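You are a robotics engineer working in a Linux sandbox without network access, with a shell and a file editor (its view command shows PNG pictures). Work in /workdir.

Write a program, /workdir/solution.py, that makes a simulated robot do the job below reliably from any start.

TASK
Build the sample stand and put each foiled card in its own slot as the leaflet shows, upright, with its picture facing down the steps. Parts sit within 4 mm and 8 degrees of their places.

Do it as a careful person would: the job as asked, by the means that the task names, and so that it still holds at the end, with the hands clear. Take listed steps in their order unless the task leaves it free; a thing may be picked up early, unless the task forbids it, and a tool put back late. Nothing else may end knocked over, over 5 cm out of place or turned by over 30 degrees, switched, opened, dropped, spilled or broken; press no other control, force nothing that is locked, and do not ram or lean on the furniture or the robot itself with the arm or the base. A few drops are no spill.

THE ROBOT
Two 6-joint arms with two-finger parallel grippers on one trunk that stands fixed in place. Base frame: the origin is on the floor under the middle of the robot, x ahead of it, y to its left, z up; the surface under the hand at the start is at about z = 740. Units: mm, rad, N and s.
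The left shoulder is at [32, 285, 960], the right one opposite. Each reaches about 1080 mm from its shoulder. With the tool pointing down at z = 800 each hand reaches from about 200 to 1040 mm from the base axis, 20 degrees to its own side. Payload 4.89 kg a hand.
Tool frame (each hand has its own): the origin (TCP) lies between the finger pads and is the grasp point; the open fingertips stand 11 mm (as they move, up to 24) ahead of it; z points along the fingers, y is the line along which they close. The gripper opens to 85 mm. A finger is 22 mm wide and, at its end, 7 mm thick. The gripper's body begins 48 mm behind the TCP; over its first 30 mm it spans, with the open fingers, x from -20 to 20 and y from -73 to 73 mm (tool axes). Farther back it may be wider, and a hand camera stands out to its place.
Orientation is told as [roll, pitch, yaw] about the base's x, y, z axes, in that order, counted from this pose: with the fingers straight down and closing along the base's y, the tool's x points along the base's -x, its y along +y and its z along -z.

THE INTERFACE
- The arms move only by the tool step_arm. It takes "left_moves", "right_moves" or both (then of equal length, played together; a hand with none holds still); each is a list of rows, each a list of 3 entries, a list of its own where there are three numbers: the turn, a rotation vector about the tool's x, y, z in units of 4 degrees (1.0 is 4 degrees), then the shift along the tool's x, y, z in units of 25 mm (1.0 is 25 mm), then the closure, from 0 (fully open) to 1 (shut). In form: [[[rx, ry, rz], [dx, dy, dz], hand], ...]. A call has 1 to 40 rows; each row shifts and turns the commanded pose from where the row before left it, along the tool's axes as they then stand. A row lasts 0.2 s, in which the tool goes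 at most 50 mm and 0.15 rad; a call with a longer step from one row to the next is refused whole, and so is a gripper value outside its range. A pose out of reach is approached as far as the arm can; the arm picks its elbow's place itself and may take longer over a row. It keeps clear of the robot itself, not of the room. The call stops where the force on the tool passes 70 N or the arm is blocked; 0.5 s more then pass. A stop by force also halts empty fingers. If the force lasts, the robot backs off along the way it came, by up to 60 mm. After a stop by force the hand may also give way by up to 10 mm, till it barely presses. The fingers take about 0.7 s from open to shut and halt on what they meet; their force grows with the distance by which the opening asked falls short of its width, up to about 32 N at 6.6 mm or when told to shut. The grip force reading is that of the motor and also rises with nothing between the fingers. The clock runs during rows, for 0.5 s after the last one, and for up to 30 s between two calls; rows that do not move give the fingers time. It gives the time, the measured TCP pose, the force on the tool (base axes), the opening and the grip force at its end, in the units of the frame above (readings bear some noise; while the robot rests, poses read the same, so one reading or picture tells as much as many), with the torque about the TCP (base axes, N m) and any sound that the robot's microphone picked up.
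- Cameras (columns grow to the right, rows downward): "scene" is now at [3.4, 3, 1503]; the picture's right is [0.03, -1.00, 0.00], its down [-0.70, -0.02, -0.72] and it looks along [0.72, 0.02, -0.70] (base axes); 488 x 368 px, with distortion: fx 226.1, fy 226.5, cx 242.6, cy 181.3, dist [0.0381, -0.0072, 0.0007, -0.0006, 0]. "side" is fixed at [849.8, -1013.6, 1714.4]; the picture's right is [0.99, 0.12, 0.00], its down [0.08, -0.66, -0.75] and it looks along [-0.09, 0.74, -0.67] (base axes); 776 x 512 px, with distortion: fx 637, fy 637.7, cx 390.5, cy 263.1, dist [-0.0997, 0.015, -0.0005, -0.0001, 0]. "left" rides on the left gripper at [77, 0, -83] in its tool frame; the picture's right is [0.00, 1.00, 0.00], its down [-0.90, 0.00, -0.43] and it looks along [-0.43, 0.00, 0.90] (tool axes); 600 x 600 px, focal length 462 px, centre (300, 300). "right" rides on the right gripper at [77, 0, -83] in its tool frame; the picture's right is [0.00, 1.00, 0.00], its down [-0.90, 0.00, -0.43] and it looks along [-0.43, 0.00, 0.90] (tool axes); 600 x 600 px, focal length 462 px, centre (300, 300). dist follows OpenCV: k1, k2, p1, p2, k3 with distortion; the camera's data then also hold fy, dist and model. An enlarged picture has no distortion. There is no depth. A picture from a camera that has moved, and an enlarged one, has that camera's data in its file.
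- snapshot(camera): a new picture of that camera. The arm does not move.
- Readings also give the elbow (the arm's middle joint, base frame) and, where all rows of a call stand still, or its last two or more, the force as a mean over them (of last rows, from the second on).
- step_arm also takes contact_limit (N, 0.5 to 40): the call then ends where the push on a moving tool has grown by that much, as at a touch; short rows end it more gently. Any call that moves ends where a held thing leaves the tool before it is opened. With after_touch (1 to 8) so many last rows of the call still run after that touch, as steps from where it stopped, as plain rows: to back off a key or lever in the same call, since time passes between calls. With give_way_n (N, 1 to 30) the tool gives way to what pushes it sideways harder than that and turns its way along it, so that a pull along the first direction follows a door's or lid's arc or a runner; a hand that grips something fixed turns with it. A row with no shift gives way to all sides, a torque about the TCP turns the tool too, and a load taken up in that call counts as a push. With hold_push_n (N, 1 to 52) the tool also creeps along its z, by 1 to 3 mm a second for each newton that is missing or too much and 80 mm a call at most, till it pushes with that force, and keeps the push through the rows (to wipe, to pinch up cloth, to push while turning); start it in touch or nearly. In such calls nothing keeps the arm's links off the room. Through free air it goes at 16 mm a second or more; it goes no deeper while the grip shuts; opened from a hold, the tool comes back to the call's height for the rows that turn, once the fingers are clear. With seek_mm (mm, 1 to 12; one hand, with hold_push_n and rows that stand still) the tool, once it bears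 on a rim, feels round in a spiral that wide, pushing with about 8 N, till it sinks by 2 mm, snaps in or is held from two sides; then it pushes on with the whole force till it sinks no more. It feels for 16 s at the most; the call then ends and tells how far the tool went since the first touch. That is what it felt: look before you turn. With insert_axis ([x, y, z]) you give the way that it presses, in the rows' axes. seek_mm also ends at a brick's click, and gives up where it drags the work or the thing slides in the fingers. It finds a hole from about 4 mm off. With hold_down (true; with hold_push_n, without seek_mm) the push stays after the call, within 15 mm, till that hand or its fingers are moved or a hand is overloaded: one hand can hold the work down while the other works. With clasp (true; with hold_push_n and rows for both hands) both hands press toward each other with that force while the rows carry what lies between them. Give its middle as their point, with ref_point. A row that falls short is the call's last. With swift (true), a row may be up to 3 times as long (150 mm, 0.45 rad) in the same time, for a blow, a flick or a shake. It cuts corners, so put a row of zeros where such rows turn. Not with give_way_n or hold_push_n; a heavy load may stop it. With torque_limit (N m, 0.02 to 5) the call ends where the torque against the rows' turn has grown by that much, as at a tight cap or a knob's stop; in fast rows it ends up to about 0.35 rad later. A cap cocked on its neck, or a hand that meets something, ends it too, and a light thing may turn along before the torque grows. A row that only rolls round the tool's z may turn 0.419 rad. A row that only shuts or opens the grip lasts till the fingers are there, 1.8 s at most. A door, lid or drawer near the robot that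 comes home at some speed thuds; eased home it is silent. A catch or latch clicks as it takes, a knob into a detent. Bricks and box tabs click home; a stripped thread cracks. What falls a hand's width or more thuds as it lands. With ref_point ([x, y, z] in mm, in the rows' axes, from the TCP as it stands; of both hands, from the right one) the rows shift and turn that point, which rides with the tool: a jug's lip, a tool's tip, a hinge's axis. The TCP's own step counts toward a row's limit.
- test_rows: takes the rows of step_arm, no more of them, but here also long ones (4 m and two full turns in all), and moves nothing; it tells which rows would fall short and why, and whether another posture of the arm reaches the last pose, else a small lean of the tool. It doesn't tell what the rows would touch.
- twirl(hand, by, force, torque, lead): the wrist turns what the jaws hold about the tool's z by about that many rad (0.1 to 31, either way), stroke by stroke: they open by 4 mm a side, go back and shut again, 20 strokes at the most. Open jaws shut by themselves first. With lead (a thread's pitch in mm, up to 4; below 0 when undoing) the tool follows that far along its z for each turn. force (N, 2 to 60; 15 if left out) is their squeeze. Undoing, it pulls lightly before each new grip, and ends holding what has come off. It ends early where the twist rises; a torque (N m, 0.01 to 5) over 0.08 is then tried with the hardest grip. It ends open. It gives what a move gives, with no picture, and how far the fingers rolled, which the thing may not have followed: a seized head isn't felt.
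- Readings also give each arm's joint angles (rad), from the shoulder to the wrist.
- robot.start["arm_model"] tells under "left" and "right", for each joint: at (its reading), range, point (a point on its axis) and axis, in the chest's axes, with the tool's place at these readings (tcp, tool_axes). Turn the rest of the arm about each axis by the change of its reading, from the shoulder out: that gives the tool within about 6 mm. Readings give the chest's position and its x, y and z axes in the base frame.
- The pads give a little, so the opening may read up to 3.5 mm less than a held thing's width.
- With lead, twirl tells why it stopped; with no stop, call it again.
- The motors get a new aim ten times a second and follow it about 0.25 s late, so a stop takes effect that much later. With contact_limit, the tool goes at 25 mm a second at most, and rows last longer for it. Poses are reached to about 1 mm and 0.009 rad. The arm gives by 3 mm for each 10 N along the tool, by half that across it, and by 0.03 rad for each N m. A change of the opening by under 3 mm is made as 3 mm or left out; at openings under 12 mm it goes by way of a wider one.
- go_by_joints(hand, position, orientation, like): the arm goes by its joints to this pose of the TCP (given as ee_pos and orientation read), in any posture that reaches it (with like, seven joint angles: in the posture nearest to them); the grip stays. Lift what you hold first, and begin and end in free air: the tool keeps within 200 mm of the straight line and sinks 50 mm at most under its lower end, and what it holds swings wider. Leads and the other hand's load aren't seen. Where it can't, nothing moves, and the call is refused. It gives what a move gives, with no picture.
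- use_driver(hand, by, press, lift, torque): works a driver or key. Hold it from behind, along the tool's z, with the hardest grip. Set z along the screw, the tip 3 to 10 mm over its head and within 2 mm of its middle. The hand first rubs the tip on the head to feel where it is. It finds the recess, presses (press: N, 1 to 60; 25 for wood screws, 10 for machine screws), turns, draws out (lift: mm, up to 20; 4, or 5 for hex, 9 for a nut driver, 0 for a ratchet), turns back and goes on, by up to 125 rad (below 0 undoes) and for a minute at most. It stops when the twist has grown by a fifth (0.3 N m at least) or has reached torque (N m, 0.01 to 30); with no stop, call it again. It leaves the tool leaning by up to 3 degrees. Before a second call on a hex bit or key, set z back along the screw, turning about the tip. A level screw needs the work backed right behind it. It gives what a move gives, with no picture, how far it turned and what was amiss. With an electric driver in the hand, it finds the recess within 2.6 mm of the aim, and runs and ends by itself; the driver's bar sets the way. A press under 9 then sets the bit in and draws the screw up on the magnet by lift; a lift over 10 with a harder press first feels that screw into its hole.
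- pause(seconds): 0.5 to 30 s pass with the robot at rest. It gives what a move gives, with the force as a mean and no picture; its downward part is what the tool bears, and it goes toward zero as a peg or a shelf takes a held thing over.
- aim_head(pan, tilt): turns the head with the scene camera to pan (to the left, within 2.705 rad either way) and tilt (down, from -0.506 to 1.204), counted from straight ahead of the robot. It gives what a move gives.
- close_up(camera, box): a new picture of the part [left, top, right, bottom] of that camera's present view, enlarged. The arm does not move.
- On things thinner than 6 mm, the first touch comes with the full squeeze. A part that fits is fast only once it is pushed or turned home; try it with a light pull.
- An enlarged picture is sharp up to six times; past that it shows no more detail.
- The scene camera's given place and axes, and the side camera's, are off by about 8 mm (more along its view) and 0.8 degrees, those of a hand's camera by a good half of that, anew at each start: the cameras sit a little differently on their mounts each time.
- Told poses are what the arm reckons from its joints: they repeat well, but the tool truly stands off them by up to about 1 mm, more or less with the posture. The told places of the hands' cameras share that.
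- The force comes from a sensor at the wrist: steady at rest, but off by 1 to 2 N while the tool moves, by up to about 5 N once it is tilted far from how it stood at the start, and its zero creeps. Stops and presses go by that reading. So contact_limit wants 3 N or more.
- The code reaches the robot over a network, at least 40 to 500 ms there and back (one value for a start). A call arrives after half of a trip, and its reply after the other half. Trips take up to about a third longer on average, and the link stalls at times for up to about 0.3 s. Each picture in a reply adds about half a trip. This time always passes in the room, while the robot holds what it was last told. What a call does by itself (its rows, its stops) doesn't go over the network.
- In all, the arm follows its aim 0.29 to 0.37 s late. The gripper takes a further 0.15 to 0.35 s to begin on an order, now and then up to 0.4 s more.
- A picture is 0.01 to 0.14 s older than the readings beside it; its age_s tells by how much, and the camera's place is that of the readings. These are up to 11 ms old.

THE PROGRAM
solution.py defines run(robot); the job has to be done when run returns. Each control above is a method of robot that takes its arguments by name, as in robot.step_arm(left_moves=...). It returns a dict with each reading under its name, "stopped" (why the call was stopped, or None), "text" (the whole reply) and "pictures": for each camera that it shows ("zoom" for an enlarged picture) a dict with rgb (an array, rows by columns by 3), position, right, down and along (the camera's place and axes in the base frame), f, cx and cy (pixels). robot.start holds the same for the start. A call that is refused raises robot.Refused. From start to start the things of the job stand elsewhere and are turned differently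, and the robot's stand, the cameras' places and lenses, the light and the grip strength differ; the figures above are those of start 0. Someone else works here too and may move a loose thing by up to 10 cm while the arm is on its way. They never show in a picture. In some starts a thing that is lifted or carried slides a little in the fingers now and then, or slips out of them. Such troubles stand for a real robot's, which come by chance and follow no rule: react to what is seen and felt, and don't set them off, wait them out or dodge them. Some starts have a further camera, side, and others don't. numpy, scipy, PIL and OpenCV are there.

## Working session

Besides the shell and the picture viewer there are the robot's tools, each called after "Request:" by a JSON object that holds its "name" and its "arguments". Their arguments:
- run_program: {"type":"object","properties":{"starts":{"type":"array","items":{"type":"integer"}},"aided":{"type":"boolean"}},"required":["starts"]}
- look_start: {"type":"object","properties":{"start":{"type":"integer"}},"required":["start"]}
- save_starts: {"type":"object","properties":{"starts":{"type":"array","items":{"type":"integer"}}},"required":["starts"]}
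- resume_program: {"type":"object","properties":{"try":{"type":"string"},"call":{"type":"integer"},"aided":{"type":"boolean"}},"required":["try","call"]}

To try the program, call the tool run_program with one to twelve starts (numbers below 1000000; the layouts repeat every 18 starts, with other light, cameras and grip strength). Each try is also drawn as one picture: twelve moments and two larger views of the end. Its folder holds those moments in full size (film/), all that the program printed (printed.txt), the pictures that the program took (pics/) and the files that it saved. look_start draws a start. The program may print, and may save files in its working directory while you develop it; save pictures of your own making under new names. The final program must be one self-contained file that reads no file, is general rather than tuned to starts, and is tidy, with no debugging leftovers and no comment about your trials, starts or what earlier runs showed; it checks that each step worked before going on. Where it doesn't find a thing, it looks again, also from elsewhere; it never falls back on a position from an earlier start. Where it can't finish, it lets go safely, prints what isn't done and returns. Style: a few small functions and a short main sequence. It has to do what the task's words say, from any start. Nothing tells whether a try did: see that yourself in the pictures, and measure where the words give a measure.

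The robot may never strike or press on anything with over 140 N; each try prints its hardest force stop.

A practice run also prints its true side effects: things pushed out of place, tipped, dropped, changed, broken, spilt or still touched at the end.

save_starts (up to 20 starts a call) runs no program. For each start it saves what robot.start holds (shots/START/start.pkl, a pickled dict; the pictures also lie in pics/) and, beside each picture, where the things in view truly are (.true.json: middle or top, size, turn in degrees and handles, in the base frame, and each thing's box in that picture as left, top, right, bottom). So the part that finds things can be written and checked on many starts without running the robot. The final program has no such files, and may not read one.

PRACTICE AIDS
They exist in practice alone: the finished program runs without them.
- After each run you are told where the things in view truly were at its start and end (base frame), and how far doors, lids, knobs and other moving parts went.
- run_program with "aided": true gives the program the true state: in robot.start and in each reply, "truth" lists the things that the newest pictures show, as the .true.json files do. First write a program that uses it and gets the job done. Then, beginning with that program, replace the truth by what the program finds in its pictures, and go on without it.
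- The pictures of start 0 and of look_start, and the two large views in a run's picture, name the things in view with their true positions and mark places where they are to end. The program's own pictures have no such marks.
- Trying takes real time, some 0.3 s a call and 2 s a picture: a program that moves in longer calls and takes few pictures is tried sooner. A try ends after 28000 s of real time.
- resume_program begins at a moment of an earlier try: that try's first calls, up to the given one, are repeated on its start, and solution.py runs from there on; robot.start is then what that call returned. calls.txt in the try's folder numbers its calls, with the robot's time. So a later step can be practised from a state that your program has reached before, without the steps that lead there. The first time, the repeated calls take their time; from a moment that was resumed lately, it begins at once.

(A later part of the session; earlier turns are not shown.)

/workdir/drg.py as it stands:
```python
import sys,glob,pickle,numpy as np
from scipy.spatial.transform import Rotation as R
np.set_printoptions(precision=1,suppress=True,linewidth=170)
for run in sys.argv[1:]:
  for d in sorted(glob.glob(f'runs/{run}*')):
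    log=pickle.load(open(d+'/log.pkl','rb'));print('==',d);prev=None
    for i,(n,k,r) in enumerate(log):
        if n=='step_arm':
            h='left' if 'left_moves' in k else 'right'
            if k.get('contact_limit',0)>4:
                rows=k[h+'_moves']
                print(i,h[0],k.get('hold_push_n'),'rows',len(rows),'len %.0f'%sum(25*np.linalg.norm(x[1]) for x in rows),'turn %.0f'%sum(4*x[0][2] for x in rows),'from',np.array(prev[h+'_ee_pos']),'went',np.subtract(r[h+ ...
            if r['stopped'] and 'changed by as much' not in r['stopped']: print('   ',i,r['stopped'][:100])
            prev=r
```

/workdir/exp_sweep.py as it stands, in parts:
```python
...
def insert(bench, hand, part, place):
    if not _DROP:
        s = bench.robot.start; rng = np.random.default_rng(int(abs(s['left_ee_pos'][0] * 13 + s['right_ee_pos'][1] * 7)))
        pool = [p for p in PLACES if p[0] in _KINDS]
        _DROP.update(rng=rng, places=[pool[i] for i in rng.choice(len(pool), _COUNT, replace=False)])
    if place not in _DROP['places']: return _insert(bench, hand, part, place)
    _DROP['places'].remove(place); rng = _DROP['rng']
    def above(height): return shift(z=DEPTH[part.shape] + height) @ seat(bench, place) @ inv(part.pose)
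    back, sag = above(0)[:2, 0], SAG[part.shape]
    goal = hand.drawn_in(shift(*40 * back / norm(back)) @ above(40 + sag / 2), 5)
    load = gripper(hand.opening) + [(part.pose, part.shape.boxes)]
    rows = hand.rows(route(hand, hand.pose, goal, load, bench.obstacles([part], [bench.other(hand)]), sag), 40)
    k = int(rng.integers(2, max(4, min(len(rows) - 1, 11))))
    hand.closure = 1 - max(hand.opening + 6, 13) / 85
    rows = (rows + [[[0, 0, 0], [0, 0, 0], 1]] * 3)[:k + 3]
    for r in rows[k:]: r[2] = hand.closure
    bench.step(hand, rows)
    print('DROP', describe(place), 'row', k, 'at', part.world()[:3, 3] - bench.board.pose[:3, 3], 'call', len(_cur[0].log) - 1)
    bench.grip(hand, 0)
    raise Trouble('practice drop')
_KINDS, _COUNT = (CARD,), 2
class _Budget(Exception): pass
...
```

```bash
cd /workdir; python3 drg.py 055_; grep -v "search\|fit(\|SEATED" runs/055_start5011/printed.txt | cut -c1-200 | head -50
```

```text
== runs/055_start5011
23 r 16 rows 10 len 8 turn -0 from [ 813.2 -239.   790. ] went [ 7.   0.  -0.4] dyaw 1 F [-8.6, 0.4, 14.7] w 0.0 
24 r 16 rows 10 len 19 turn 0 from [ 820.2 -239.   789.6] went [  3.4 -15.2   0.3] dyaw 0 F [-1.6, 5.6, 18.0] w 0.0 
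25 r 16 rows 10 len 20 turn 0 from [ 823.6 -254.2  789.9] went [  0.6 -20.   -0.3] dyaw 0 F [-2.6, 6.8, 15.0] w 0.0 
26 r 16 rows 10 len 20 turn 0 from [ 824.2 -274.2  789.6] went [ -3.1 -16.   -0.1] dyaw 0 F [6.2, 3.1, 14.6] w 0.0 
27 r 16 rows 10 len 20 turn 0 from [ 821.1 -290.2  789.5] went [-18.9  -1.5   0.1] dyaw 0 F [7.6, 0.5, 17.1] w 0.0 
28 r 16 rows 10 len 20 turn 0 from [ 802.2 -291.7  789.6] went [-20.8  -0.1  -0.1] dyaw 0 F [7.1, 0.6, 16.2] w 0.0 
29 r 16 rows 10 len 20 turn 0 from [ 781.4 -291.8  789.5] went [-19.9   0.    0. ] dyaw 0 F [7.0, 0.2, 16.5] w 0.0 
30 r 16 rows 10 len 20 turn 0 from [ 761.5 -291.8  789.5] went [-20.5  -0.4   0.1] dyaw 0 F [6.4, 0.8, 14.6] w 0.0 
31 r 16 rows 10 len 20 turn 0 from [ 741.  -292.2  789.6] went [-19.8   0.    0. ] dyaw 0 F [6.7, 0.3, 14.8] w 0.0 
32 r 16 rows 10 len 20 turn 0 from [ 721.2 -292.2  789.6] went [-19.7   0.1   0.1] dyaw 0 F [6.9, -0.2, 16.7] w 0.0 
33 r 16 rows 6 len 12 turn 0 from [ 701.5 -292.1  789.7] went [-12.   -0.5  -0.1] dyaw 0 F [7.0, 0.6, 15.2] w 0.0 
RESUMED 369 720.0 720.0
AGAIN card ('cream', 'star') [ 812.58 -238.94  765.9 ] normal [-0.02  0.   -1.  ] up [-1.   -0.04  0.02]
AGAIN lacking [] built 13
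   #21 feel went [ -1.    1.8 -60.5] left 1.22 F [-0.6, 0.2, 0.7] T [-0.04, -0.11, -0.01] 
   #22 STOP stopped in row 8 (right hand): touch
   #22 feel went [ 0.2 -0.2 -5. ] left 9.88 F [-1.0, -0.1, 1.6] T [0.01, -0.15, -0.02] 
AGAIN card ('cream', 'star') [ 695.59 -276.8   765.69] normal [ 0.  0. -1.] up [-1. -0. -0.]
AGAIN lacking [] built 13
SLID True [ 812.58 -238.94  765.9 ] [-88.94  -0.08  92.27] -> [ 690.46 -292.34  771.56] [-89.31  -0.96  92.3 ] up [-1.   -0.04  0.01]
PLAN card ('cream', 'star') SCOOP right tool z [ 0.91  0.   -0.42] x [ 0. -1. -0.] tips [ 0.  0. 51.] dir [ 0.  0. -1.] spare 434 [ 671.37 -276.93  803.57]
   #56 feel went [ 44.3   0.3 -21.8] left 0.26 F [-1.4, -3.7, 1.0] T [0.18, 0.14, 0.45] 
   #57 STOP stopped in row 20 (right hand): touch
   #57 feel went [13.2  0.6 -5.6] left 1.67 F [-0.6, -3.3, 1.5] T [0.17, 0.15, 0.41] 
   #58 feel went [ 3.4 -0.5  1.6] left 0.57 F [-1.8, -3.4, 0.9] T [0.16, 0.11, 0.4] 
   #60 grip 24 -> 24.3  0.1 N  F [-1.1, -3.5, 0.7]
   #61 feel went [ 27.8  -0.3 -13. ] left 0.92 F [-1.3, -3.5, 0.9] T [0.18, 0.14, 0.42] 
   #62 grip 0 -> 2.3  35.5 N  F [-1.4, -3.5, 0.9]
   #68 feel went [  0.   -0.2 -14.1] left 0.53 F [-0.7, -0.1, 0.9] T [0.01, -0.11, -0.02] 
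   #71 feel went [ 0.2  0.8 -1.6] left 0.92 F [-0.1, 0.2, 0.8] T [-0.04, -0.04, -0.01] miss 1.21 | -0.02 0.04
   #72 feel went [ 0.   0.1 -2.2] left 0.22 F [-0.6, 0.4, 0.6] T [-0.06, -0.1, -0.02] miss 0.23 | -0.10 -0.15
   #73 feel went [-0.9 -1.3 -2.2] left 0.97 F [-0.8, 0.3, 0.9] T [-0.05, -0.13, -0.01] miss -0.60 | 0.88 0.94
   #74 feel went [ 0.3 -0.2 -4.8] left 0.37 F [-0.8, 0.3, 0.9] T [-0.04, -0.13, -0.01] miss -0.80 | 0.63 0.59
   #75 STOP stopped in row 13 (right hand): touch
   #75 feel went [-0.3 -0.1 -8.6] left 1.50 F [-0.6, 0.4, 1.4] T [-0.04, -0.13, -0.01] miss -0.90 | 0.88 0.94
   #76 grip 14 -> 14.1  0.0 N  F [-0.6, 0.1, 0.7]
The stand is built and all nine cards are in their slots.



                                                                                                                                                                                                        
cpu 30.8 calls 84
```

```bash
cd /workdir && cp core.py core_v13.py && sed -i 's/^_KINDS, _COUNT = (CARD,), 2/_KINDS, _COUNT = (CARD,), 1/; s/rng.integers(2, max(4, min(len(rows) - 1, 11)))/rng.integers(4, max(6, min(len(rows) - 1, 13)))/' exp_sweep.py && cat core.py devhook.py exp_sweep.py > solution.py
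```

```text
(no output)
```

Request:
{"name": "run_program", "arguments": {"starts": [6000,6001,6002,6003,6004,6005,6006,6007,6008,6009,6010,6011]}}

```text
start 6000: the program ran to its end; ended at 1331 s after 600 calls; force stops 0; side effects: none; picture: runs/056_start6000/film.png
truly, at the start (base frame, mm): stepped cheek middle [720.0, 255.0, 798.0], turned -90.0 degrees; stepped cheek middle [886.0, 255.0, 798.0], turned -90.0 degrees; card rail middle [803.0, 190.0, 761.0], turned 0.0 degrees; flower sample middle [753.0, -383.0, 789.0], turned -90.0 degrees; star sample middle [853.0, -297.0, 789.0], turned -90.0 degrees; wreath sample middle [703.0, -297.0, 789.0], turned -90.0 degrees; card rail middle [821.0, 139.0, 761.0], turned 177.0 degrees; star sample middle [803.0, -383.0, 789.0], turned -90.0 degrees; wreath sample middle [903.0, -297.0, 789.0], turned -90.0 degrees; flower sample middle [703.0, -383.0, 789.0], turned -90.0 degrees; card rail middle [803.0, 80.0, 761.0], turned 0.0 degrees; wreath sample middle [803.0, -297.0, 789.0], turned -90.0 degrees; flower sample middle [753.0, -297.0, 789.0], turned -90.0 degrees; star sample middle [853.0, -383.0, 789.0], turned -90.0 degrees; stand plinth middle [813.0, -95.0, 761.0], turned -90.0 degrees; work board middle [803.0, -75.0, 752.0], turned -90.0 degrees
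truly, at the end (base frame, mm): stepped cheek middle [813.0, -200.0, 806.0], turned -90.0 degrees; stepped cheek middle [813.0, 10.0, 806.0], turned -90.0 degrees; card rail middle [770.0, -95.0, 799.0], turned 90.0 degrees; flower sample middle [767.0, -32.0, 833.0], turned -90.0 degrees; star sample middle [770.0, -96.0, 833.0], turned -90.0 degrees; wreath sample middle [770.0, -159.0, 833.0], turned -90.0 degrees; card rail middle [857.0, -94.0, 851.0], turned -90.0 degrees; star sample middle [814.0, -32.0, 859.0], turned -90.0 degrees; wreath sample middle [813.0, -96.0, 859.0], turned -90.0 degrees; flower sample middle [816.0, -160.0, 859.0], turned -90.0 degrees; card rail middle [814.0, -96.0, 825.0], turned -90.0 degrees; wreath sample middle [857.0, -31.0, 885.0], turned -90.0 degrees; flower sample middle [857.0, -253.0, 791.0], turned -90.0 degrees; star sample middle [853.0, -383.0, 789.0], turned -90.0 degrees; folded blue t-shirt middle [824.0, 425.0, 771.0], turned -89.0 degrees; folded blue t-shirt middle [823.0, 416.0, 750.0], turned -91.0 degrees
.3  0.1 -4.5] left 0.59 F [0.4, 2.4, -0.1] T [-0.23, 0.02, -0.03] miss -0.59 | 0.18 0.32
   #596 feel went [-0.3  0.2 -1. ] left 1.06 F [0.4, 2.5, 0.3] T [-0.27, 0.02, -0.04] miss 1.35 | 0.51 0.65
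   #597 STOP stopped in row 24 (right hand): touch
   #597 feel went [  0.4   0.  -15.4] left 8.61 F [0.9, 3.8, 0.2] T [-0.33, 0.04, 0.0] miss -13.11 | -0.17 -0.03
   #598 grip 14 -> 13.9  0.0 N  F [0.7, 2.6, 0.0]
Not done: black flower card of step 3, cream star card of step 3



                                                                                                                                                                                                                                                                                                                                                                                                                                                                                                                                                                                                                                                                                                                                                                                                                                                                                                                                                                                                                                                                                                                                                                                                                                                                                                                                                                                                                                                                                                                                                                                                                                                                                                                                                                                                                                                                                                                                                                                                                                                                                
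cpu 222.4 calls 601

start 6001: the program ran to its end; ended at 1085 s after 487 calls; force stops 0; side effects: none; picture: runs/056_start6001/film.png
truly, at the start (base frame, mm): stepped cheek middle [720.0, 305.0, 798.0], turned -90.0 degrees; stepped cheek middle [886.0, 305.0, 798.0], turned -90.0 degrees; card rail middle [803.0, 240.0, 761.0], turned 0.0 degrees; flower sample middle [753.0, -333.0, 789.0], turned -90.0 degrees; star sample middle [853.0, -247.0, 789.0], turned -90.0 degrees; wreath sample middle [703.0, -247.0, 789.0], turned -90.0 degrees; card rail middle [728.0, 185.0, 761.0], turned -11.0 degrees; star sample middle [803.0, -333.0, 789.0], turned -90.0 degrees; wreath sample middle [903.0, -247.0, 789.0], turned -90.0 degrees; flower sample middle [703.0, -333.0, 789.0], turned -90.0 degrees; card rail middle [803.0, 130.0, 761.0], turned 0.0 degrees; wreath sample middle [803.0, -247.0, 789.0], turned -90.0 degrees; flower sample middle [753.0, -247.0, 789.0], turned -90.0 degrees; star sample middle [853.0, -333.0, 789.0], turned -90.0 degrees; folded blue t-shirt middle [824.0, 475.0, 771.0], turned -89.0 degrees; folded blue t-shirt middle [823.0, 466.0, 750.0], turned -91.0 degrees
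truly, at the end (base frame, mm): stepped cheek middle [812.0, -149.0, 806.0], turned -91.0 degrees; stepped cheek middle [814.0, 61.0, 806.0], turned -90.0 degrees; card rail middle [813.0, -44.0, 825.0], turned -91.0 degrees; flower sample middle [770.0, 20.0, 833.0], turned -90.0 degrees; star sample middle [770.0, -43.0, 833.0], turned -90.0 degrees; wreath sample middle [767.0, -107.0, 833.0], turned -90.0 degrees; card rail middle [770.0, -43.0, 799.0], turned 90.0 degrees; star sample middle [814.0, 20.0, 859.0], turned -91.0 degrees; wreath sample middle [814.0, -44.0, 859.0], turned -90.0 degrees; flower sample middle [814.0, -108.0, 859.0], turned -91.0 degrees; card rail middle [857.0, -45.0, 851.0], turned 89.0 degrees; wreath sample middle [857.0, 19.0, 885.0], turned -90.0 degrees; flower sample middle [855.0, -45.0, 885.0], turned -91.0 degrees; star sample middle [856.0, -109.0, 885.0], turned -90.0 degrees; folded blue t-shirt middle [824.0, 475.0, 771.0], turned -89.0 degrees; folded blue t-shirt middle [823.0, 466.0, 750.0], turned -91.0 degrees
 SEATED blue flower card of step 2 True 1.42 mm 0.55 deg [ 811.42 -107.64  859.72]
   SEATED blue wreath card of step 3 True 1.01 mm 2.08 deg [855.65  18.76 884.8 ]
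   SEATED black flower card of step 3 True 3.82 mm 2.90 deg [852.28 -45.19 884.31]
   SEATED cream star card of step 3 True 3.68 mm 0.49 deg [ 852.08 -108.25  885.36]
   SEATED black wreath card of step 1 True 2.06 mm 2.10 deg [ 766.49 -107.59  832.45]
The stand is built and all nine cards are in their slots.



                                                                                                                                                                                                                                                                                                                                                                                                                                                                                                                                                                                                                                                                                                                                                                                                                                                                                                                                                                                                                                                                                                                                                                                                                                                                                                                                                                                                                                                                                                                                                                                                                                                                                                                                                                                                                                                                                                                                                                                                                                                                                
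cpu 179.5 calls 488

start 6002: the program ran to its end; ended at 970 s after 430 calls; force stops 0; side effects: none; picture: runs/056_start6002/film.png
truly, at the start (base frame, mm): stepped cheek middle [720.0, 305.0, 798.0], turned -90.0 degrees; stepped cheek middle [886.0, 305.0, 798.0], turned -90.0 degrees; card rail middle [811.0, 201.0, 761.0], turned 158.0 degrees; flower sample middle [753.0, -333.0, 789.0], turned -90.0 degrees; star sample middle [853.0, -247.0, 789.0], turned -90.0 degrees; wreath sample middle [703.0, -247.0, 789.0], turned -90.0 degrees; card rail middle [976.0, 140.0, 757.0], turned -84.0 degrees; star sample middle [803.0, -333.0, 789.0], turned -90.0 degrees; wreath sample middle [903.0, -247.0, 789.0], turned -90.0 degrees; flower sample middle [703.0, -333.0, 789.0], turned -90.0 degrees; card rail middle [667.0, -76.0, 761.0], turned -70.0 degrees; wreath sample middle [803.0, -247.0, 789.0], turned -90.0 degrees; flower sample middle [753.0, -247.0, 789.0], turned -90.0 degrees; star sample middle [853.0, -333.0, 789.0], turned -90.0 degrees; stand plinth middle [813.0, -45.0, 761.0], turned -90.0 degrees
truly, at the end (base frame, mm): stepped cheek middle [813.0, -150.0, 806.0], turned -90.0 degrees; stepped cheek middle [813.0, 60.0, 806.0], turned -90.0 degrees; card rail middle [857.0, -45.0, 851.0], turned 90.0 degrees; flower sample middle [769.0, 18.0, 833.0], turned -90.0 degrees; star sample middle [769.0, -46.0, 833.0], turned -90.0 degrees; wreath sample middle [770.0, -110.0, 833.0], turned -90.0 degrees; card rail middle [769.0, -46.0, 799.0], turned 90.0 degrees; star sample middle [813.0, 19.0, 859.0], turned -90.0 degrees; wreath sample middle [813.0, -46.0, 859.0], turned -90.0 degrees; flower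 sample middle [814.0, -110.0, 859.0], turned -90.0 degrees; card rail middle [813.0, -46.0, 825.0], turned -90.0 degrees; wreath sample middle [857.0, 18.0, 885.0], turned -90.0 degrees; flower sample middle [857.0, -45.0, 885.0], turned -90.0 degrees; star sample middle [857.0, -110.0, 885.0], turned -90.0 degrees; folded blue t-shirt middle [824.0, 475.0, 771.0], turned -89.0 degrees; folded blue t-shirt middle [823.0, 467.0, 750.0], turned -91.0 degrees

   SEATED cream wreath card of step 2 True 0.91 mm 0.83 deg [813.04 -46.1  861.1 ]
   SEATED blue flower card of step 2 True 1.50 mm 1.37 deg [ 812.21 -110.31  860.92]
   SEATED blue wreath card of step 3 True 0.63 mm 0.53 deg [856.93  17.78 886.1 ]
   SEATED black flower card of step 3 True 0.20 mm 0.50 deg [857.32 -45.82 886.29]
   SEATED cream star card of step 3 True 0.98 mm 0.18 deg [ 856.49 -110.15  887.01]
The stand is built and all nine cards are in their slots.



                                                                                                                                                                                                                                                                                                                                                                                                                                                                                                                                                                                                                                                                                                                                                                                                                                                                                                                                                                                                                                                                                                                                                                                                                                                                                                                                                                                                                                                                                                                   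                                                                                                                                                                                                                                                                                                                                                                                                                                                                                                                                                             
cpu 145.8 calls 431

start 6003: the program ran to its end; ended at 2099 s after 842 calls; force stops 1, the hardest at 70 N; side effects: none; picture: runs/056_start6003/film.png
truly, at the start (base frame, mm): stepped cheek middle [720.0, 305.0, 798.0], turned -90.0 degrees; stepped cheek middle [886.0, 305.0, 798.0], turned -90.0 degrees; card rail middle [803.0, 240.0, 761.0], turned 0.0 degrees; flower sample middle [753.0, -333.0, 789.0], turned -90.0 degrees; star sample middle [853.0, -247.0, 789.0], turned -90.0 degrees; wreath sample middle [703.0, -247.0, 789.0], turned -90.0 degrees; card rail middle [803.0, 185.0, 761.0], turned 0.0 degrees; star sample middle [803.0, -333.0, 789.0], turned -90.0 degrees; wreath sample middle [903.0, -247.0, 789.0], turned -90.0 degrees; flower sample middle [703.0, -333.0, 789.0], turned -90.0 degrees; card rail middle [803.0, 130.0, 761.0], turned 0.0 degrees; wreath sample middle [803.0, -247.0, 789.0], turned -90.0 degrees; flower sample middle [753.0, -247.0, 789.0], turned -90.0 degrees; star sample middle [853.0, -333.0, 789.0], turned -90.0 degrees; stand plinth middle [813.0, -45.0, 761.0], turned -90.0 degrees; work board middle [803.0, -25.0, 752.0], turned -90.0 degrees
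truly, at the end (base frame, mm): stepped cheek middle [813.0, -150.0, 806.0], turned -90.0 degrees; stepped cheek middle [813.0, 60.0, 806.0], turned -90.0 degrees; card rail middle [769.0, -44.0, 799.0], turned 90.0 degrees; flower sample middle [768.0, 20.0, 833.0], turned -90.0 degrees; star sample middle [766.0, -44.0, 833.0], turned -90.0 degrees; wreath sample middle [769.0, -108.0, 833.0], turned -90.0 degrees; card rail middle [858.0, -45.0, 851.0], turned 90.0 degrees; star sample middle [811.0, 18.0, 859.0], turned -90.0 degrees; wreath sample middle [810.0, -45.0, 859.0], turned -90.0 degrees; flower sample middle [813.0, -109.0, 859.0], turned -90.0 degrees; card rail middle [813.0, -46.0, 825.0], turned 90.0 degrees; wreath sample middle [827.0, -54.0, 884.0], turned -91.0 degrees; flower sample middle [860.0, -45.0, 885.0], turned -90.0 degrees; star sample middle [858.0, -109.0, 885.0], turned -90.0 degrees; folded blue t-shirt middle [824.0, 475.0, 771.0], turned -89.0 degrees; folded blue t-shirt middle [823.0, 467.0, 750.0], turned -91.0 degrees
(10 views) card 0.32 d=0.45 3.83 -2.03 1.54 -0.49 1.26
   #842 search(10 views) card 0.25 d=-9.53 -21.58 -1.90 -19.41 2.86 7.97
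   #842 search(10 views) card 0.29 d=2.95 -4.46 2.21 5.21 0.26 -1.98
   #842 fit(10 views) card 0.22 d=-0.59 0.41 -0.50 -0.15 -0.03 0.25 | 0.22 0.23 0.15 0.24 0.15 0.24 0.17 0.16 0.08 0.24 0.23
AGAIN lacking [('blue', 'wreath')] built 13
Setback: the blue wreath card of step 3 is not in sight or out of reach.
Not done: blue wreath card of step 3



                                                                                                                                                                                                                                                                                                                                                                                                                                                                                                                                                                                                                                                                                                                                                                                                                                                                                                                                                                                                                                                                                                                                                                                                                                                                                                                                                                                                                                                                                                                                                                                                                                                                                                                                                                                                                                                                                                                                                                                                                                                                                
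cpu 901.7 calls 843

start 6004: the program ran to its end; ended at 1342 s after 535 calls; force stops 2, the hardest at 70 N; side effects: none; picture: runs/056_start6004/film.png
truly, at the start (base frame, mm): stepped cheek middle [770.0, 255.0, 798.0], turned -90.0 degrees; stepped cheek middle [936.0, 255.0, 798.0], turned -90.0 degrees; card rail middle [853.0, 190.0, 761.0], turned 0.0 degrees; flower sample middle [803.0, -383.0, 789.0], turned -90.0 degrees; star sample middle [903.0, -297.0, 789.0], turned -90.0 degrees; wreath sample middle [753.0, -297.0, 789.0], turned -90.0 degrees; card rail middle [893.0, 117.0, 761.0], turned -167.0 degrees; star sample middle [853.0, -383.0, 789.0], turned -90.0 degrees; wreath sample middle [953.0, -297.0, 789.0], turned -90.0 degrees; flower sample middle [753.0, -383.0, 789.0], turned -90.0 degrees; card rail middle [698.0, -84.0, 761.0], turned 105.0 degrees; wreath sample middle [853.0, -297.0, 789.0], turned -90.0 degrees; flower sample middle [803.0, -297.0, 789.0], turned -90.0 degrees; star sample middle [903.0, -383.0, 789.0], turned -90.0 degrees
truly, at the end (base frame, mm): stepped cheek middle [862.0, -200.0, 806.0], turned -90.0 degrees; stepped cheek middle [863.0, 9.0, 806.0], turned -90.0 degrees; card rail middle [863.0, -95.0, 825.0], turned -90.0 degrees; flower sample middle [819.0, -31.0, 833.0], turned -90.0 degrees; star sample middle [821.0, -95.0, 833.0], turned -90.0 degrees; wreath sample middle [818.0, -159.0, 833.0], turned -90.0 degrees; card rail middle [906.0, -95.0, 851.0], turned -90.0 degrees; star sample middle [862.0, -32.0, 859.0], turned -90.0 degrees; wreath sample middle [862.0, -95.0, 859.0], turned -90.0 degrees; flower sample middle [860.0, -159.0, 859.0],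 turned -90.0 degrees; card rail middle [819.0, -95.0, 799.0], turned 90.0 degrees; wreath sample middle [906.0, -32.0, 885.0], turned -90.0 degrees; flower sample middle [906.0, -95.0, 885.0], turned -90.0 degrees; star sample middle [906.0, -159.0, 885.0], turned -90.0 degrees; folded blue t-shirt middle [874.0, 425.0, 771.0], turned -89.0 degrees; folded blue t-shirt middle [873.0, 416.0, 750.0], turned -91.0 degrees

   SEATED cream wreath card of step 2 True 2.16 mm 0.42 deg [860.78 -95.44 861.3 ]
   SEATED black flower card of step 3 True 0.70 mm 1.24 deg [905.29 -95.15 886.34]
   SEATED cream star card of step 3 True 1.84 mm 2.46 deg [ 903.63 -159.1   886.29]
   SEATED blue flower card of step 2 True 4.37 mm 4.74 deg [ 857.85 -158.63  859.6 ]
   SEATED blue wreath card of step 3 True 0.91 mm 0.55 deg [904.97 -31.71 886.42]
The stand is built and all nine cards are in their slots.



                                                                                                                                                                                                                                                                                                                                                                                                                                                                                                                                                                                                                                                                                                                                                                                                                                                                                                                                                                                                                                                                                                                                                                                                                                                                                                                                                                                                                                                                                                                                                         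                                                                                                                                                                                                                                                                                                                                                                                                                                                                                                                       
cpu 239.0 calls 536

start 6005: the program ran to its end; ended at 1053 s after 473 calls; force stops 0; side effects: none; picture: runs/056_start6005/film.png
truly, at the start (base frame, mm): stepped cheek middle [720.0, 355.0, 798.0], turned -90.0 degrees; stepped cheek middle [886.0, 355.0, 798.0], turned -90.0 degrees; card rail middle [803.0, 290.0, 761.0], turned 0.0 degrees; flower sample middle [753.0, -283.0, 789.0], turned -90.0 degrees; star sample middle [853.0, -197.0, 789.0], turned -90.0 degrees; wreath sample middle [703.0, -197.0, 789.0], turned -90.0 degrees; card rail middle [749.0, 196.0, 761.0], turned 17.0 degrees; star sample middle [803.0, -283.0, 789.0], turned -90.0 degrees; wreath sample middle [903.0, -197.0, 789.0], turned -90.0 degrees; flower sample middle [703.0, -283.0, 789.0], turned -90.0 degrees; card rail middle [953.0, -37.0, 761.0], turned -94.0 degrees; wreath sample middle [803.0, -197.0, 789.0], turned -90.0 degrees; flower sample middle [753.0, -197.0, 789.0], turned -90.0 degrees; star sample middle [853.0, -283.0, 789.0], turned -90.0 degrees; stand plinth middle [813.0, 5.0, 761.0], turned -90.0 degrees; work board middle [803.0, 25.0, 752.0], turned -90.0 degrees
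truly, at the end (base frame, mm): stepped cheek middle [813.0, -100.0, 806.0], turned -90.0 degrees; stepped cheek middle [813.0, 110.0, 806.0], turned -90.0 degrees; card rail middle [814.0, 5.0, 825.0], turned 90.0 degrees; flower sample middle [769.0, 69.0, 833.0], turned -90.0 degrees; star sample middle [769.0, 5.0, 833.0], turned -90.0 degrees; wreath sample middle [739.0, -93.0, 782.0], turned -90.0 degrees; card rail middle [769.0, 5.0, 799.0], turned 90.0 degrees; star sample middle [814.0, 69.0, 859.0], turned -90.0 degrees; wreath sample middle [814.0, 5.0, 859.0], turned -90.0 degrees; flower sample middle [814.0, -59.0, 859.0], turned -90.0 degrees; card rail middle [857.0, 5.0, 851.0], turned -90.0 degrees; wreath sample middle [855.0, 69.0, 885.0], turned -90.0 degrees; flower sample middle [857.0, 4.0, 885.0], turned -90.0 degrees; star sample middle [857.0, -60.0, 885.0], turned -90.0 degrees; folded blue t-shirt middle [824.0, 525.0, 771.0], turned -89.0 degrees; folded blue t-shirt middle [823.0, 516.0, 750.0], turned -91.0 degrees
1 deg [855.96 -59.09 886.69]
   #473 fit(10 views) card 0.74 d=0.04 0.28 0.07 0.18 -0.11 0.29
   #473 fit(10 views) 
AGAIN card ('black', 'wreath') [703.7  -92.52 739.03] normal [ 0.8  -0.01 -0.6 ] up [0.6 0.  0.8]
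AGAIN lacking [] built 13
SLID False [703.7  -92.52 739.03] [-36.86  -0.56 -90.37] -> [703.7  -92.52 739.03] [-36.86  -0.56 -90.37] up [0.6 0.  0.8]
Setback: the black wreath card of step 1 is not in sight or out of reach.
Not done: black wreath card of step 1



                                                                                                                                                                                                                                                                                                                                                                                                                                                                                                                                                                                                                                                                                                                                                                                                                                                                                                                                                                                                                                                                                                                                                                                                                                                                                                                                                                                                                                                                                                                                                                                                                                                                                                                                                                                                                                                                                                                                                                                                                                                                                
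cpu 187.0 calls 474

start 6006: the program ran to its end; ended at 2277 s after 851 calls; force stops 0; side effects: none; picture: runs/056_start6006/film.png
truly, at the start (base frame, mm): stepped cheek middle [770.0, 255.0, 798.0], turned -90.0 degrees; stepped cheek middle [936.0, 255.0, 798.0], turned -90.0 degrees; card rail middle [768.0, 199.0, 761.0], turned 168.0 degrees; flower sample middle [803.0, -383.0, 789.0], turned -90.0 degrees; star sample middle [903.0, -297.0, 789.0], turned -90.0 degrees; wreath sample middle [753.0, -297.0, 789.0], turned -90.0 degrees; card rail middle [853.0, 135.0, 761.0], turned 0.0 degrees; star sample middle [853.0, -383.0, 789.0], turned -90.0 degrees; wreath sample middle [953.0, -297.0, 789.0], turned -90.0 degrees; flower sample middle [753.0, -383.0, 789.0], turned -90.0 degrees; card rail middle [853.0, 80.0, 761.0], turned 0.0 degrees; wreath sample middle [853.0, -297.0, 789.0], turned -90.0 degrees; flower sample middle [803.0, -297.0, 789.0], turned -90.0 degrees; star sample middle [903.0, -383.0, 789.0], turned -90.0 degrees; stand plinth middle [863.0, -95.0, 761.0], turned -90.0 degrees; work board middle [853.0, -75.0, 752.0], turned -90.0 degrees
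truly, at the end (base frame, mm): stepped cheek middle [862.0, -200.0, 806.0], turned -90.0 degrees; stepped cheek middle [862.0, 10.0, 806.0], turned -90.0 degrees; card rail middle [818.0, -95.0, 799.0], turned 90.0 degrees; flower sample middle [818.0, -31.0, 833.0], turned -90.0 degrees; star sample middle [816.0, -95.0, 833.0], turned -90.0 degrees; wreath sample middle [816.0, -159.0, 833.0], turned -90.0 degrees; card rail middle [910.0, -96.0, 857.0], turned 88.0 degrees; star sample middle [862.0, -31.0, 859.0], turned -90.0 degrees; wreath sample middle [862.0, -95.0, 859.0], turned -90.0 degrees; flower sample middle [862.0, -159.0, 859.0], turned -90.0 degrees; card rail middle [862.0, -95.0, 825.0], turned 90.0 degrees; wreath sample middle [757.0, -330.0, 765.0], turned -167.0 degrees; flower sample middle [911.0, -98.0, 891.0], turned -92.0 degrees; star sample middle [1064.0, -164.0, 741.0], turned -9.0 degrees; folded blue t-shirt middle [874.0, 425.0, 771.0], turned -89.0 degrees; folded blue t-shirt middle [873.0, 417.0, 750.0], turned -91.0 degrees

    travel(bench, hand, path[0] @ shift(z=-65), opening)
    ~~~~~~^^^^^^^^^^^^^^^^^^^^^^^^^^^^^^^^^^^^^^^^^^^^^^
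  File "solution.py", line 779, in travel
    bench.move(hand, *path)
    ~~~~~~~~~~^^^^^^^^^^^^^
  File "solution.py", line 692, in move
    stopped = self.step(hand, hand.rows(poses, stride) + hand.rest(1))
  File "solution.py", line 1697, in _step
    if len(_cur[0].log) > 850: raise _Budget
                               ^^^^^^^^^^^^^
<run_path>._Budget




                                                                                                                                                                                                                                                                                                                                                                                                                                                                                                                                                                                                                                                                                                                                                                                                                                                                                                                                                                                                                                                                                                                                                                                                                                                                                                                                                                                                                                                                                                                                                                                                                                                                                                                                                                                                                                                                                                                                                                                                                                                                                
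cpu 950.6 calls 852

start 6007: the program ran to its end; ended at 738 s after 383 calls; force stops 0; side effects: none; picture: runs/056_start6007/film.png
truly, at the start (base frame, mm): stepped cheek middle [770.0, 305.0, 798.0], turned -90.0 degrees; stepped cheek middle [936.0, 305.0, 798.0], turned -90.0 degrees; card rail middle [805.0, 257.0, 761.0], turned 173.0 degrees; flower sample middle [803.0, -333.0, 789.0], turned -90.0 degrees; star sample middle [903.0, -247.0, 789.0], turned -90.0 degrees; wreath sample middle [753.0, -247.0, 789.0], turned -90.0 degrees; card rail middle [863.0, 176.0, 761.0], turned 179.0 degrees; star sample middle [853.0, -333.0, 789.0], turned -90.0 degrees; wreath sample middle [953.0, -247.0, 789.0], turned -90.0 degrees; flower sample middle [753.0, -333.0, 789.0], turned -90.0 degrees; card rail middle [853.0, 130.0, 761.0], turned 0.0 degrees; wreath sample middle [853.0, -247.0, 789.0], turned -90.0 degrees; flower sample middle [803.0, -247.0, 789.0], turned -90.0 degrees; star sample middle [903.0, -333.0, 789.0], turned -90.0 degrees
truly, at the end (base frame, mm): stepped cheek middle [864.0, -150.0, 806.0], turned -90.0 degrees; stepped cheek middle [863.0, 60.0, 806.0], turned -90.0 degrees; card rail middle [820.0, -46.0, 799.0], turned 90.0 degrees; flower sample middle [819.0, 18.0, 833.0], turned -89.0 degrees; star sample middle [820.0, -46.0, 833.0], turned -90.0 degrees; wreath sample middle [820.0, -110.0, 833.0], turned -90.0 degrees; card rail middle [908.0, -45.0, 851.0], turned -89.0 degrees; star sample middle [863.0, 17.0, 859.0], turned -89.0 degrees; wreath sample middle [864.0, -46.0, 859.0], turned -89.0 degrees; flower sample middle [865.0, -110.0, 859.0], turned -89.0 degrees; card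 rail middle [864.0, -46.0, 825.0], turned 91.0 degrees; wreath sample middle [907.0, 19.0, 885.0], turned -89.0 degrees; flower sample middle [906.0, -45.0, 885.0], turned -89.0 degrees; star sample middle [907.0, -109.0, 885.0], turned -89.0 degrees; folded blue t-shirt middle [874.0, 475.0, 771.0], turned -89.0 degrees; folded blue t-shirt middle [873.0, 466.0, 750.0], turned -91.0 degrees

   SEATED cream wreath card of step 2 True 1.32 mm 1.41 deg [863.73 -45.54 860.33]
   SEATED blue flower card of step 2 True 2.36 mm 1.41 deg [ 861.95 -109.53  859.91]
   SEATED blue wreath card of step 3 True 1.32 mm 0.81 deg [905.68  19.31 886.29]
   SEATED black flower card of step 3 True 3.21 mm 1.33 deg [904.14 -44.38 885.31]
   SEATED cream star card of step 3 True 3.72 mm 1.04 deg [ 904.58 -108.23  885.09]
The stand is built and all nine cards are in their slots.



                                                                                                                                                                                                                                                                                                                                                                                                                                                                                                                                                                                                                                                                                                                                                                                                                                                                                                                                                                                                                                                                                                                                                                                                                                                                                                                                                                                                                                                                                                                                                                                     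                                                                                                                                                                                                                                                                                                                                                                                                                                                                                           
cpu 103.4 calls 384

start 6008: the program ran to its end; ended at 1006 s after 388 calls; force stops 0; side effects: none; picture: runs/056_start6008/film.png
truly, at the start (base frame, mm): stepped cheek middle [770.0, 305.0, 798.0], turned -90.0 degrees; stepped cheek middle [936.0, 305.0, 798.0], turned -90.0 degrees; card rail middle [853.0, 240.0, 761.0], turned 0.0 degrees; flower sample middle [803.0, -333.0, 789.0], turned -90.0 degrees; star sample middle [903.0, -247.0, 789.0], turned -90.0 degrees; wreath sample middle [753.0, -247.0, 789.0], turned -90.0 degrees; card rail middle [1007.0, -91.0, 761.0], turned 106.0 degrees; star sample middle [853.0, -333.0, 789.0], turned -90.0 degrees; wreath sample middle [953.0, -247.0, 789.0], turned -90.0 degrees; flower sample middle [753.0, -333.0, 789.0], turned -90.0 degrees; card rail middle [748.0, 81.0, 761.0], turned 93.0 degrees; wreath sample middle [853.0, -247.0, 789.0], turned -90.0 degrees; flower sample middle [803.0, -247.0, 789.0], turned -90.0 degrees; star sample middle [903.0, -333.0, 789.0], turned -90.0 degrees; folded blue t-shirt middle [874.0, 475.0, 771.0], turned -89.0 degrees; stand plinth middle [863.0, -45.0, 761.0], turned -90.0 degrees
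truly, at the end (base frame, mm): stepped cheek middle [863.0, -150.0, 806.0], turned -90.0 degrees; stepped cheek middle [864.0, 59.0, 806.0], turned -90.0 degrees; card rail middle [863.0, -45.0, 825.0], turned -90.0 degrees; flower sample middle [803.0, -333.0, 789.0], turned -90.0 degrees; star sample middle [903.0, -247.0, 789.0], turned -90.0 degrees; wreath sample middle [753.0, -247.0, 789.0], turned -90.0 degrees; card rail middle [1054.0, -79.0, 749.0], turned 105.0 degrees; star sample middle [853.0, -333.0, 789.0], turned -90.0 degrees; wreath sample middle [953.0, -247.0, 789.0], turned -90.0 degrees; flower sample middle [753.0, -333.0, 789.0], turned -90.0 degrees; card rail middle [819.0, -46.0, 799.0], turned 90.0 degrees; wreath sample middle [853.0, -247.0, 789.0], turned -90.0 degrees; flower sample middle [803.0, -247.0, 789.0], turned -90.0 degrees; star sample middle [903.0, -333.0, 789.0], turned -90.0 degrees; folded blue t-shirt middle [874.0, 475.0, 771.0], turned -89.0 degrees; folded blue t-shirt middle [873.0, 466.0, 750.0], turned -91.0 degrees
]
AGAIN card ('cream', 'star') [ 902.64 -333.45  791.34] normal [-1.    0.   -0.02] up [-0.02  0.    1.  ]
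AGAIN lacking ['rail'] built 4
Setback: the rail of step 3 is not in sight or out of reach.
Not done: rail of step 3, cream flower card of step 1, blue star card of step 1, black wreath card of step 1, black star card of step 2, cream wreath card of step 2, blue flower card of step 2, blue wreath card of step 3, black flower card of step 3, cream star card of step 3



                                                                                                                                                                                                                                                                                                                                                                                                                                                                                                                                                                                                                                                                                                                                                                                                                                                                                                                                                                                                                                                                                                                                                                                                                                                                                                                                                                                                                                                                                                                                                                                                                                                                                                                                                                                                                                                                                                                                                                                                                                                                                
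cpu 350.0 calls 389

start 6009: the program ran to its end; ended at 1836 s after 742 calls; force stops 3, the hardest at 70 N; side effects: none; picture: runs/056_start6009/film.png
truly, at the start (base frame, mm): stepped cheek middle [720.0, 255.0, 798.0], turned -90.0 degrees; stepped cheek middle [886.0, 255.0, 798.0], turned -90.0 degrees; card rail middle [803.0, 190.0, 761.0], turned 0.0 degrees; flower sample middle [753.0, -383.0, 789.0], turned -90.0 degrees; star sample middle [853.0, -297.0, 789.0], turned -90.0 degrees; wreath sample middle [703.0, -297.0, 789.0], turned -90.0 degrees; card rail middle [803.0, 135.0, 761.0], turned 0.0 degrees; star sample middle [803.0, -383.0, 789.0], turned -90.0 degrees; wreath sample middle [903.0, -297.0, 789.0], turned -90.0 degrees; flower sample middle [703.0, -383.0, 789.0], turned -90.0 degrees; card rail middle [803.0, 80.0, 761.0], turned 0.0 degrees; wreath sample middle [803.0, -297.0, 789.0], turned -90.0 degrees; flower sample middle [753.0, -297.0, 789.0], turned -90.0 degrees; star sample middle [853.0, -383.0, 789.0], turned -90.0 degrees; stand plinth middle [813.0, -95.0, 761.0], turned -90.0 degrees; work board middle [803.0, -75.0, 752.0], turned -90.0 degrees
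truly, at the end (base frame, mm): stepped cheek middle [812.0, -200.0, 806.0], turned -90.0 degrees; stepped cheek middle [812.0, 10.0, 806.0], turned -90.0 degrees; card rail middle [768.0, -96.0, 799.0], turned 90.0 degrees; flower sample middle [769.0, -32.0, 833.0], turned -90.0 degrees; star sample middle [768.0, -96.0, 833.0], turned -90.0 degrees; wreath sample middle [768.0, -159.0, 833.0], turned -90.0 degrees; card rail middle [856.0, -95.0, 851.0], turned 90.0 degrees; star sample middle [811.0, -32.0, 859.0], turned -90.0 degrees; wreath sample middle [811.0, -96.0, 859.0], turned -90.0 degrees; flower sample middle [809.0, -159.0, 859.0], turned -90.0 degrees; card rail middle [812.0, -96.0, 825.0], turned 90.0 degrees; wreath sample middle [857.0, -31.0, 885.0], turned -90.0 degrees; flower sample middle [856.0, -95.0, 885.0], turned -90.0 degrees; star sample middle [856.0, -159.0, 885.0], turned -90.0 degrees; folded blue t-shirt middle [824.0, 425.0, 771.0], turned -89.0 degrees; folded blue t-shirt middle [823.0, 416.0, 750.0], turned -91.0 degrees

   SEATED cream wreath card of step 2 True 1.78 mm 0.77 deg [810.02 -95.92 861.13]
   SEATED blue wreath card of step 3 True 1.02 mm 2.34 deg [856.85 -31.16 885.65]
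   SEATED cream star card of step 3 True 0.63 mm 2.39 deg [ 854.93 -159.45  886.29]
   SEATED blue flower card of step 2 True 4.32 mm 4.02 deg [ 807.16 -159.45  859.65]
   SEATED black flower card of step 3 True 0.16 mm 0.55 deg [855.7  -95.63 886.29]
The stand is built and all nine cards are in their slots.



                                                                                                                                                                                                                                                                                                                                                                                                                                                                                                                                                                                                                                                                                                                                                                                                                                                                                                                                                                                                                                                                                                                                                                                                                                                                                                                                                                                                                                                                                                                                                                                                                                                                                                                                                                                                                                                                                                                                                                                                                                                                                
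cpu 214.8 calls 743

start 6010: the program ran to its end; ended at 1222 s after 535 calls; force stops 1, the hardest at 70 N; side effects: none; picture: runs/056_start6010/film.png
truly, at the start (base frame, mm): stepped cheek middle [720.0, 305.0, 798.0], turned -90.0 degrees; stepped cheek middle [886.0, 305.0, 798.0], turned -90.0 degrees; card rail middle [803.0, 240.0, 761.0], turned 0.0 degrees; flower sample middle [753.0, -333.0, 789.0], turned -90.0 degrees; star sample middle [853.0, -247.0, 789.0], turned -90.0 degrees; wreath sample middle [703.0, -247.0, 789.0], turned -90.0 degrees; card rail middle [803.0, 185.0, 761.0], turned 0.0 degrees; star sample middle [803.0, -333.0, 789.0], turned -90.0 degrees; wreath sample middle [903.0, -247.0, 789.0], turned -90.0 degrees; flower sample middle [703.0, -333.0, 789.0], turned -90.0 degrees; card rail middle [803.0, 130.0, 761.0], turned 0.0 degrees; wreath sample middle [803.0, -247.0, 789.0], turned -90.0 degrees; flower sample middle [753.0, -247.0, 789.0], turned -90.0 degrees; star sample middle [853.0, -333.0, 789.0], turned -90.0 degrees; work board middle [803.0, -25.0, 752.0], turned -90.0 degrees; stand plinth middle [813.0, -45.0, 761.0], turned -90.0 degrees
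truly, at the end (base frame, mm): stepped cheek middle [813.0, -150.0, 806.0], turned -90.0 degrees; stepped cheek middle [813.0, 60.0, 806.0], turned -90.0 degrees; card rail middle [857.0, -45.0, 851.0], turned -90.0 degrees; flower sample middle [771.0, 18.0, 833.0], turned -90.0 degrees; star sample middle [768.0, -46.0, 833.0], turned -90.0 degrees; wreath sample middle [767.0, -110.0, 833.0], turned -90.0 degrees; card rail middle [769.0, -45.0, 799.0], turned 90.0 degrees; star sample middle [813.0, 18.0, 859.0], turned -90.0 degrees; wreath sample middle [813.0, -45.0, 859.0], turned -90.0 degrees; flower sample middle [814.0, -109.0, 859.0], turned -90.0 degrees; card rail middle [813.0, -45.0, 825.0], turned -90.0 degrees; wreath sample middle [857.0, 19.0, 885.0], turned -90.0 degrees; flower sample middle [857.0, -44.0, 885.0], turned -90.0 degrees; star sample middle [857.0, -109.0, 885.0], turned -90.0 degrees; folded blue t-shirt middle [824.0, 475.0, 771.0], turned -89.0 degrees; folded blue t-shirt middle [823.0, 466.0, 750.0], turned -91.0 degrees

   SEATED blue flower card of step 2 True 0.77 mm 2.27 deg [ 812.61 -108.67  860.22]
   SEATED blue wreath card of step 3 True 0.50 mm 1.64 deg [856.72  19.27 885.76]
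   SEATED black flower card of step 3 True 0.36 mm 0.63 deg [856.75 -43.99 886.12]
   SEATED cream star card of step 3 True 2.05 mm 0.94 deg [ 855.48 -108.17  887.28]
   SEATED cream flower card of step 1 True 2.48 mm 1.67 deg [770.36  18.99 834.96]
The stand is built and all nine cards are in their slots.



                                                                                                                                                                                                                                                                                                                                                                                                                                                                                                                                                                                                                                                                                                                                                                                                                                                                                                                                                                                                                                                                                                                                                                                                                                                                                                                                                                                                                                                                                                                                                                                                                                                                                                                                                                                                                                                                                                                                                                                                                                                                                
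cpu 248.8 calls 536

start 6011: the program ran to its end; ended at 1213 s after 524 calls; force stops 0; side effects: none; picture: runs/056_start6011/film.png
truly, at the start (base frame, mm): stepped cheek middle [720.0, 305.0, 798.0], turned -90.0 degrees; stepped cheek middle [886.0, 305.0, 798.0], turned -90.0 degrees; card rail middle [789.0, 228.0, 761.0], turned -1.0 degrees; flower sample middle [753.0, -333.0, 789.0], turned -90.0 degrees; star sample middle [853.0, -247.0, 789.0], turned -90.0 degrees; wreath sample middle [703.0, -247.0, 789.0], turned -90.0 degrees; card rail middle [803.0, 185.0, 761.0], turned 0.0 degrees; star sample middle [803.0, -333.0, 789.0], turned -90.0 degrees; wreath sample middle [903.0, -247.0, 789.0], turned -90.0 degrees; flower sample middle [703.0, -333.0, 789.0], turned -90.0 degrees; card rail middle [742.0, 137.0, 761.0], turned -173.0 degrees; wreath sample middle [803.0, -247.0, 789.0], turned -90.0 degrees; flower sample middle [753.0, -247.0, 789.0], turned -90.0 degrees; star sample middle [853.0, -333.0, 789.0], turned -90.0 degrees; folded blue t-shirt middle [824.0, 475.0, 771.0], turned -89.0 degrees; stand plinth middle [813.0, -45.0, 761.0], turned -90.0 degrees
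truly, at the end (base frame, mm): stepped cheek middle [813.0, -150.0, 806.0], turned -90.0 degrees; stepped cheek middle [813.0, 60.0, 806.0], turned -90.0 degrees; card rail middle [813.0, -44.0, 825.0], turned -90.0 degrees; flower sample middle [768.0, 18.0, 833.0], turned -89.0 degrees; star sample middle [769.0, -45.0, 833.0], turned -89.0 degrees; wreath sample middle [768.0, -109.0, 833.0], turned -90.0 degrees; card rail middle [857.0, -46.0, 851.0], turned 90.0 degrees; star sample middle [813.0, 19.0, 859.0], turned -90.0 degrees; wreath sample middle [813.0, -45.0, 859.0], turned -90.0 degrees; flower sample middle [813.0, -108.0, 859.0], turned -90.0 degrees; card rail middle [769.0, -45.0, 799.0], turned 90.0 degrees; wreath sample middle [857.0, 18.0, 885.0], turned -89.0 degrees; flower sample middle [857.0, -46.0, 885.0], turned -90.0 degrees; star sample middle [855.0, -110.0, 885.0], turned -90.0 degrees; folded blue t-shirt middle [824.0, 475.0, 771.0], turned -89.0 degrees; folded blue t-shirt middle [823.0, 466.0, 750.0], turned -91.0 degrees
 SEATED blue flower card of step 2 True 1.39 mm 2.20 deg [ 811.52 -107.65  859.99]
   SEATED blue wreath card of step 3 True 0.39 mm 1.76 deg [855.58  18.38 885.33]
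   SEATED black flower card of step 3 True 0.69 mm 0.30 deg [855.87 -45.51 885.97]
   SEATED cream star card of step 3 True 3.80 mm 2.39 deg [ 853.49 -109.16  886.13]
   SEATED black wreath card of step 1 True 1.94 mm 1.43 deg [ 766.47 -109.26  834.63]
The stand is built and all nine cards are in their slots.



                                                                                                                                                                                                                                                                                                                                                                                                                                                                                                                                                                                                                                                                                                                                                                                                                                                                                                                                                                                                                                                                                                                                                                                                                                                                                                                                                                                                                                                                                                                                                                                                                                                                                                                                                                                                                                                                                                                                                                                                                                                                                
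cpu 164.9 calls 525
```

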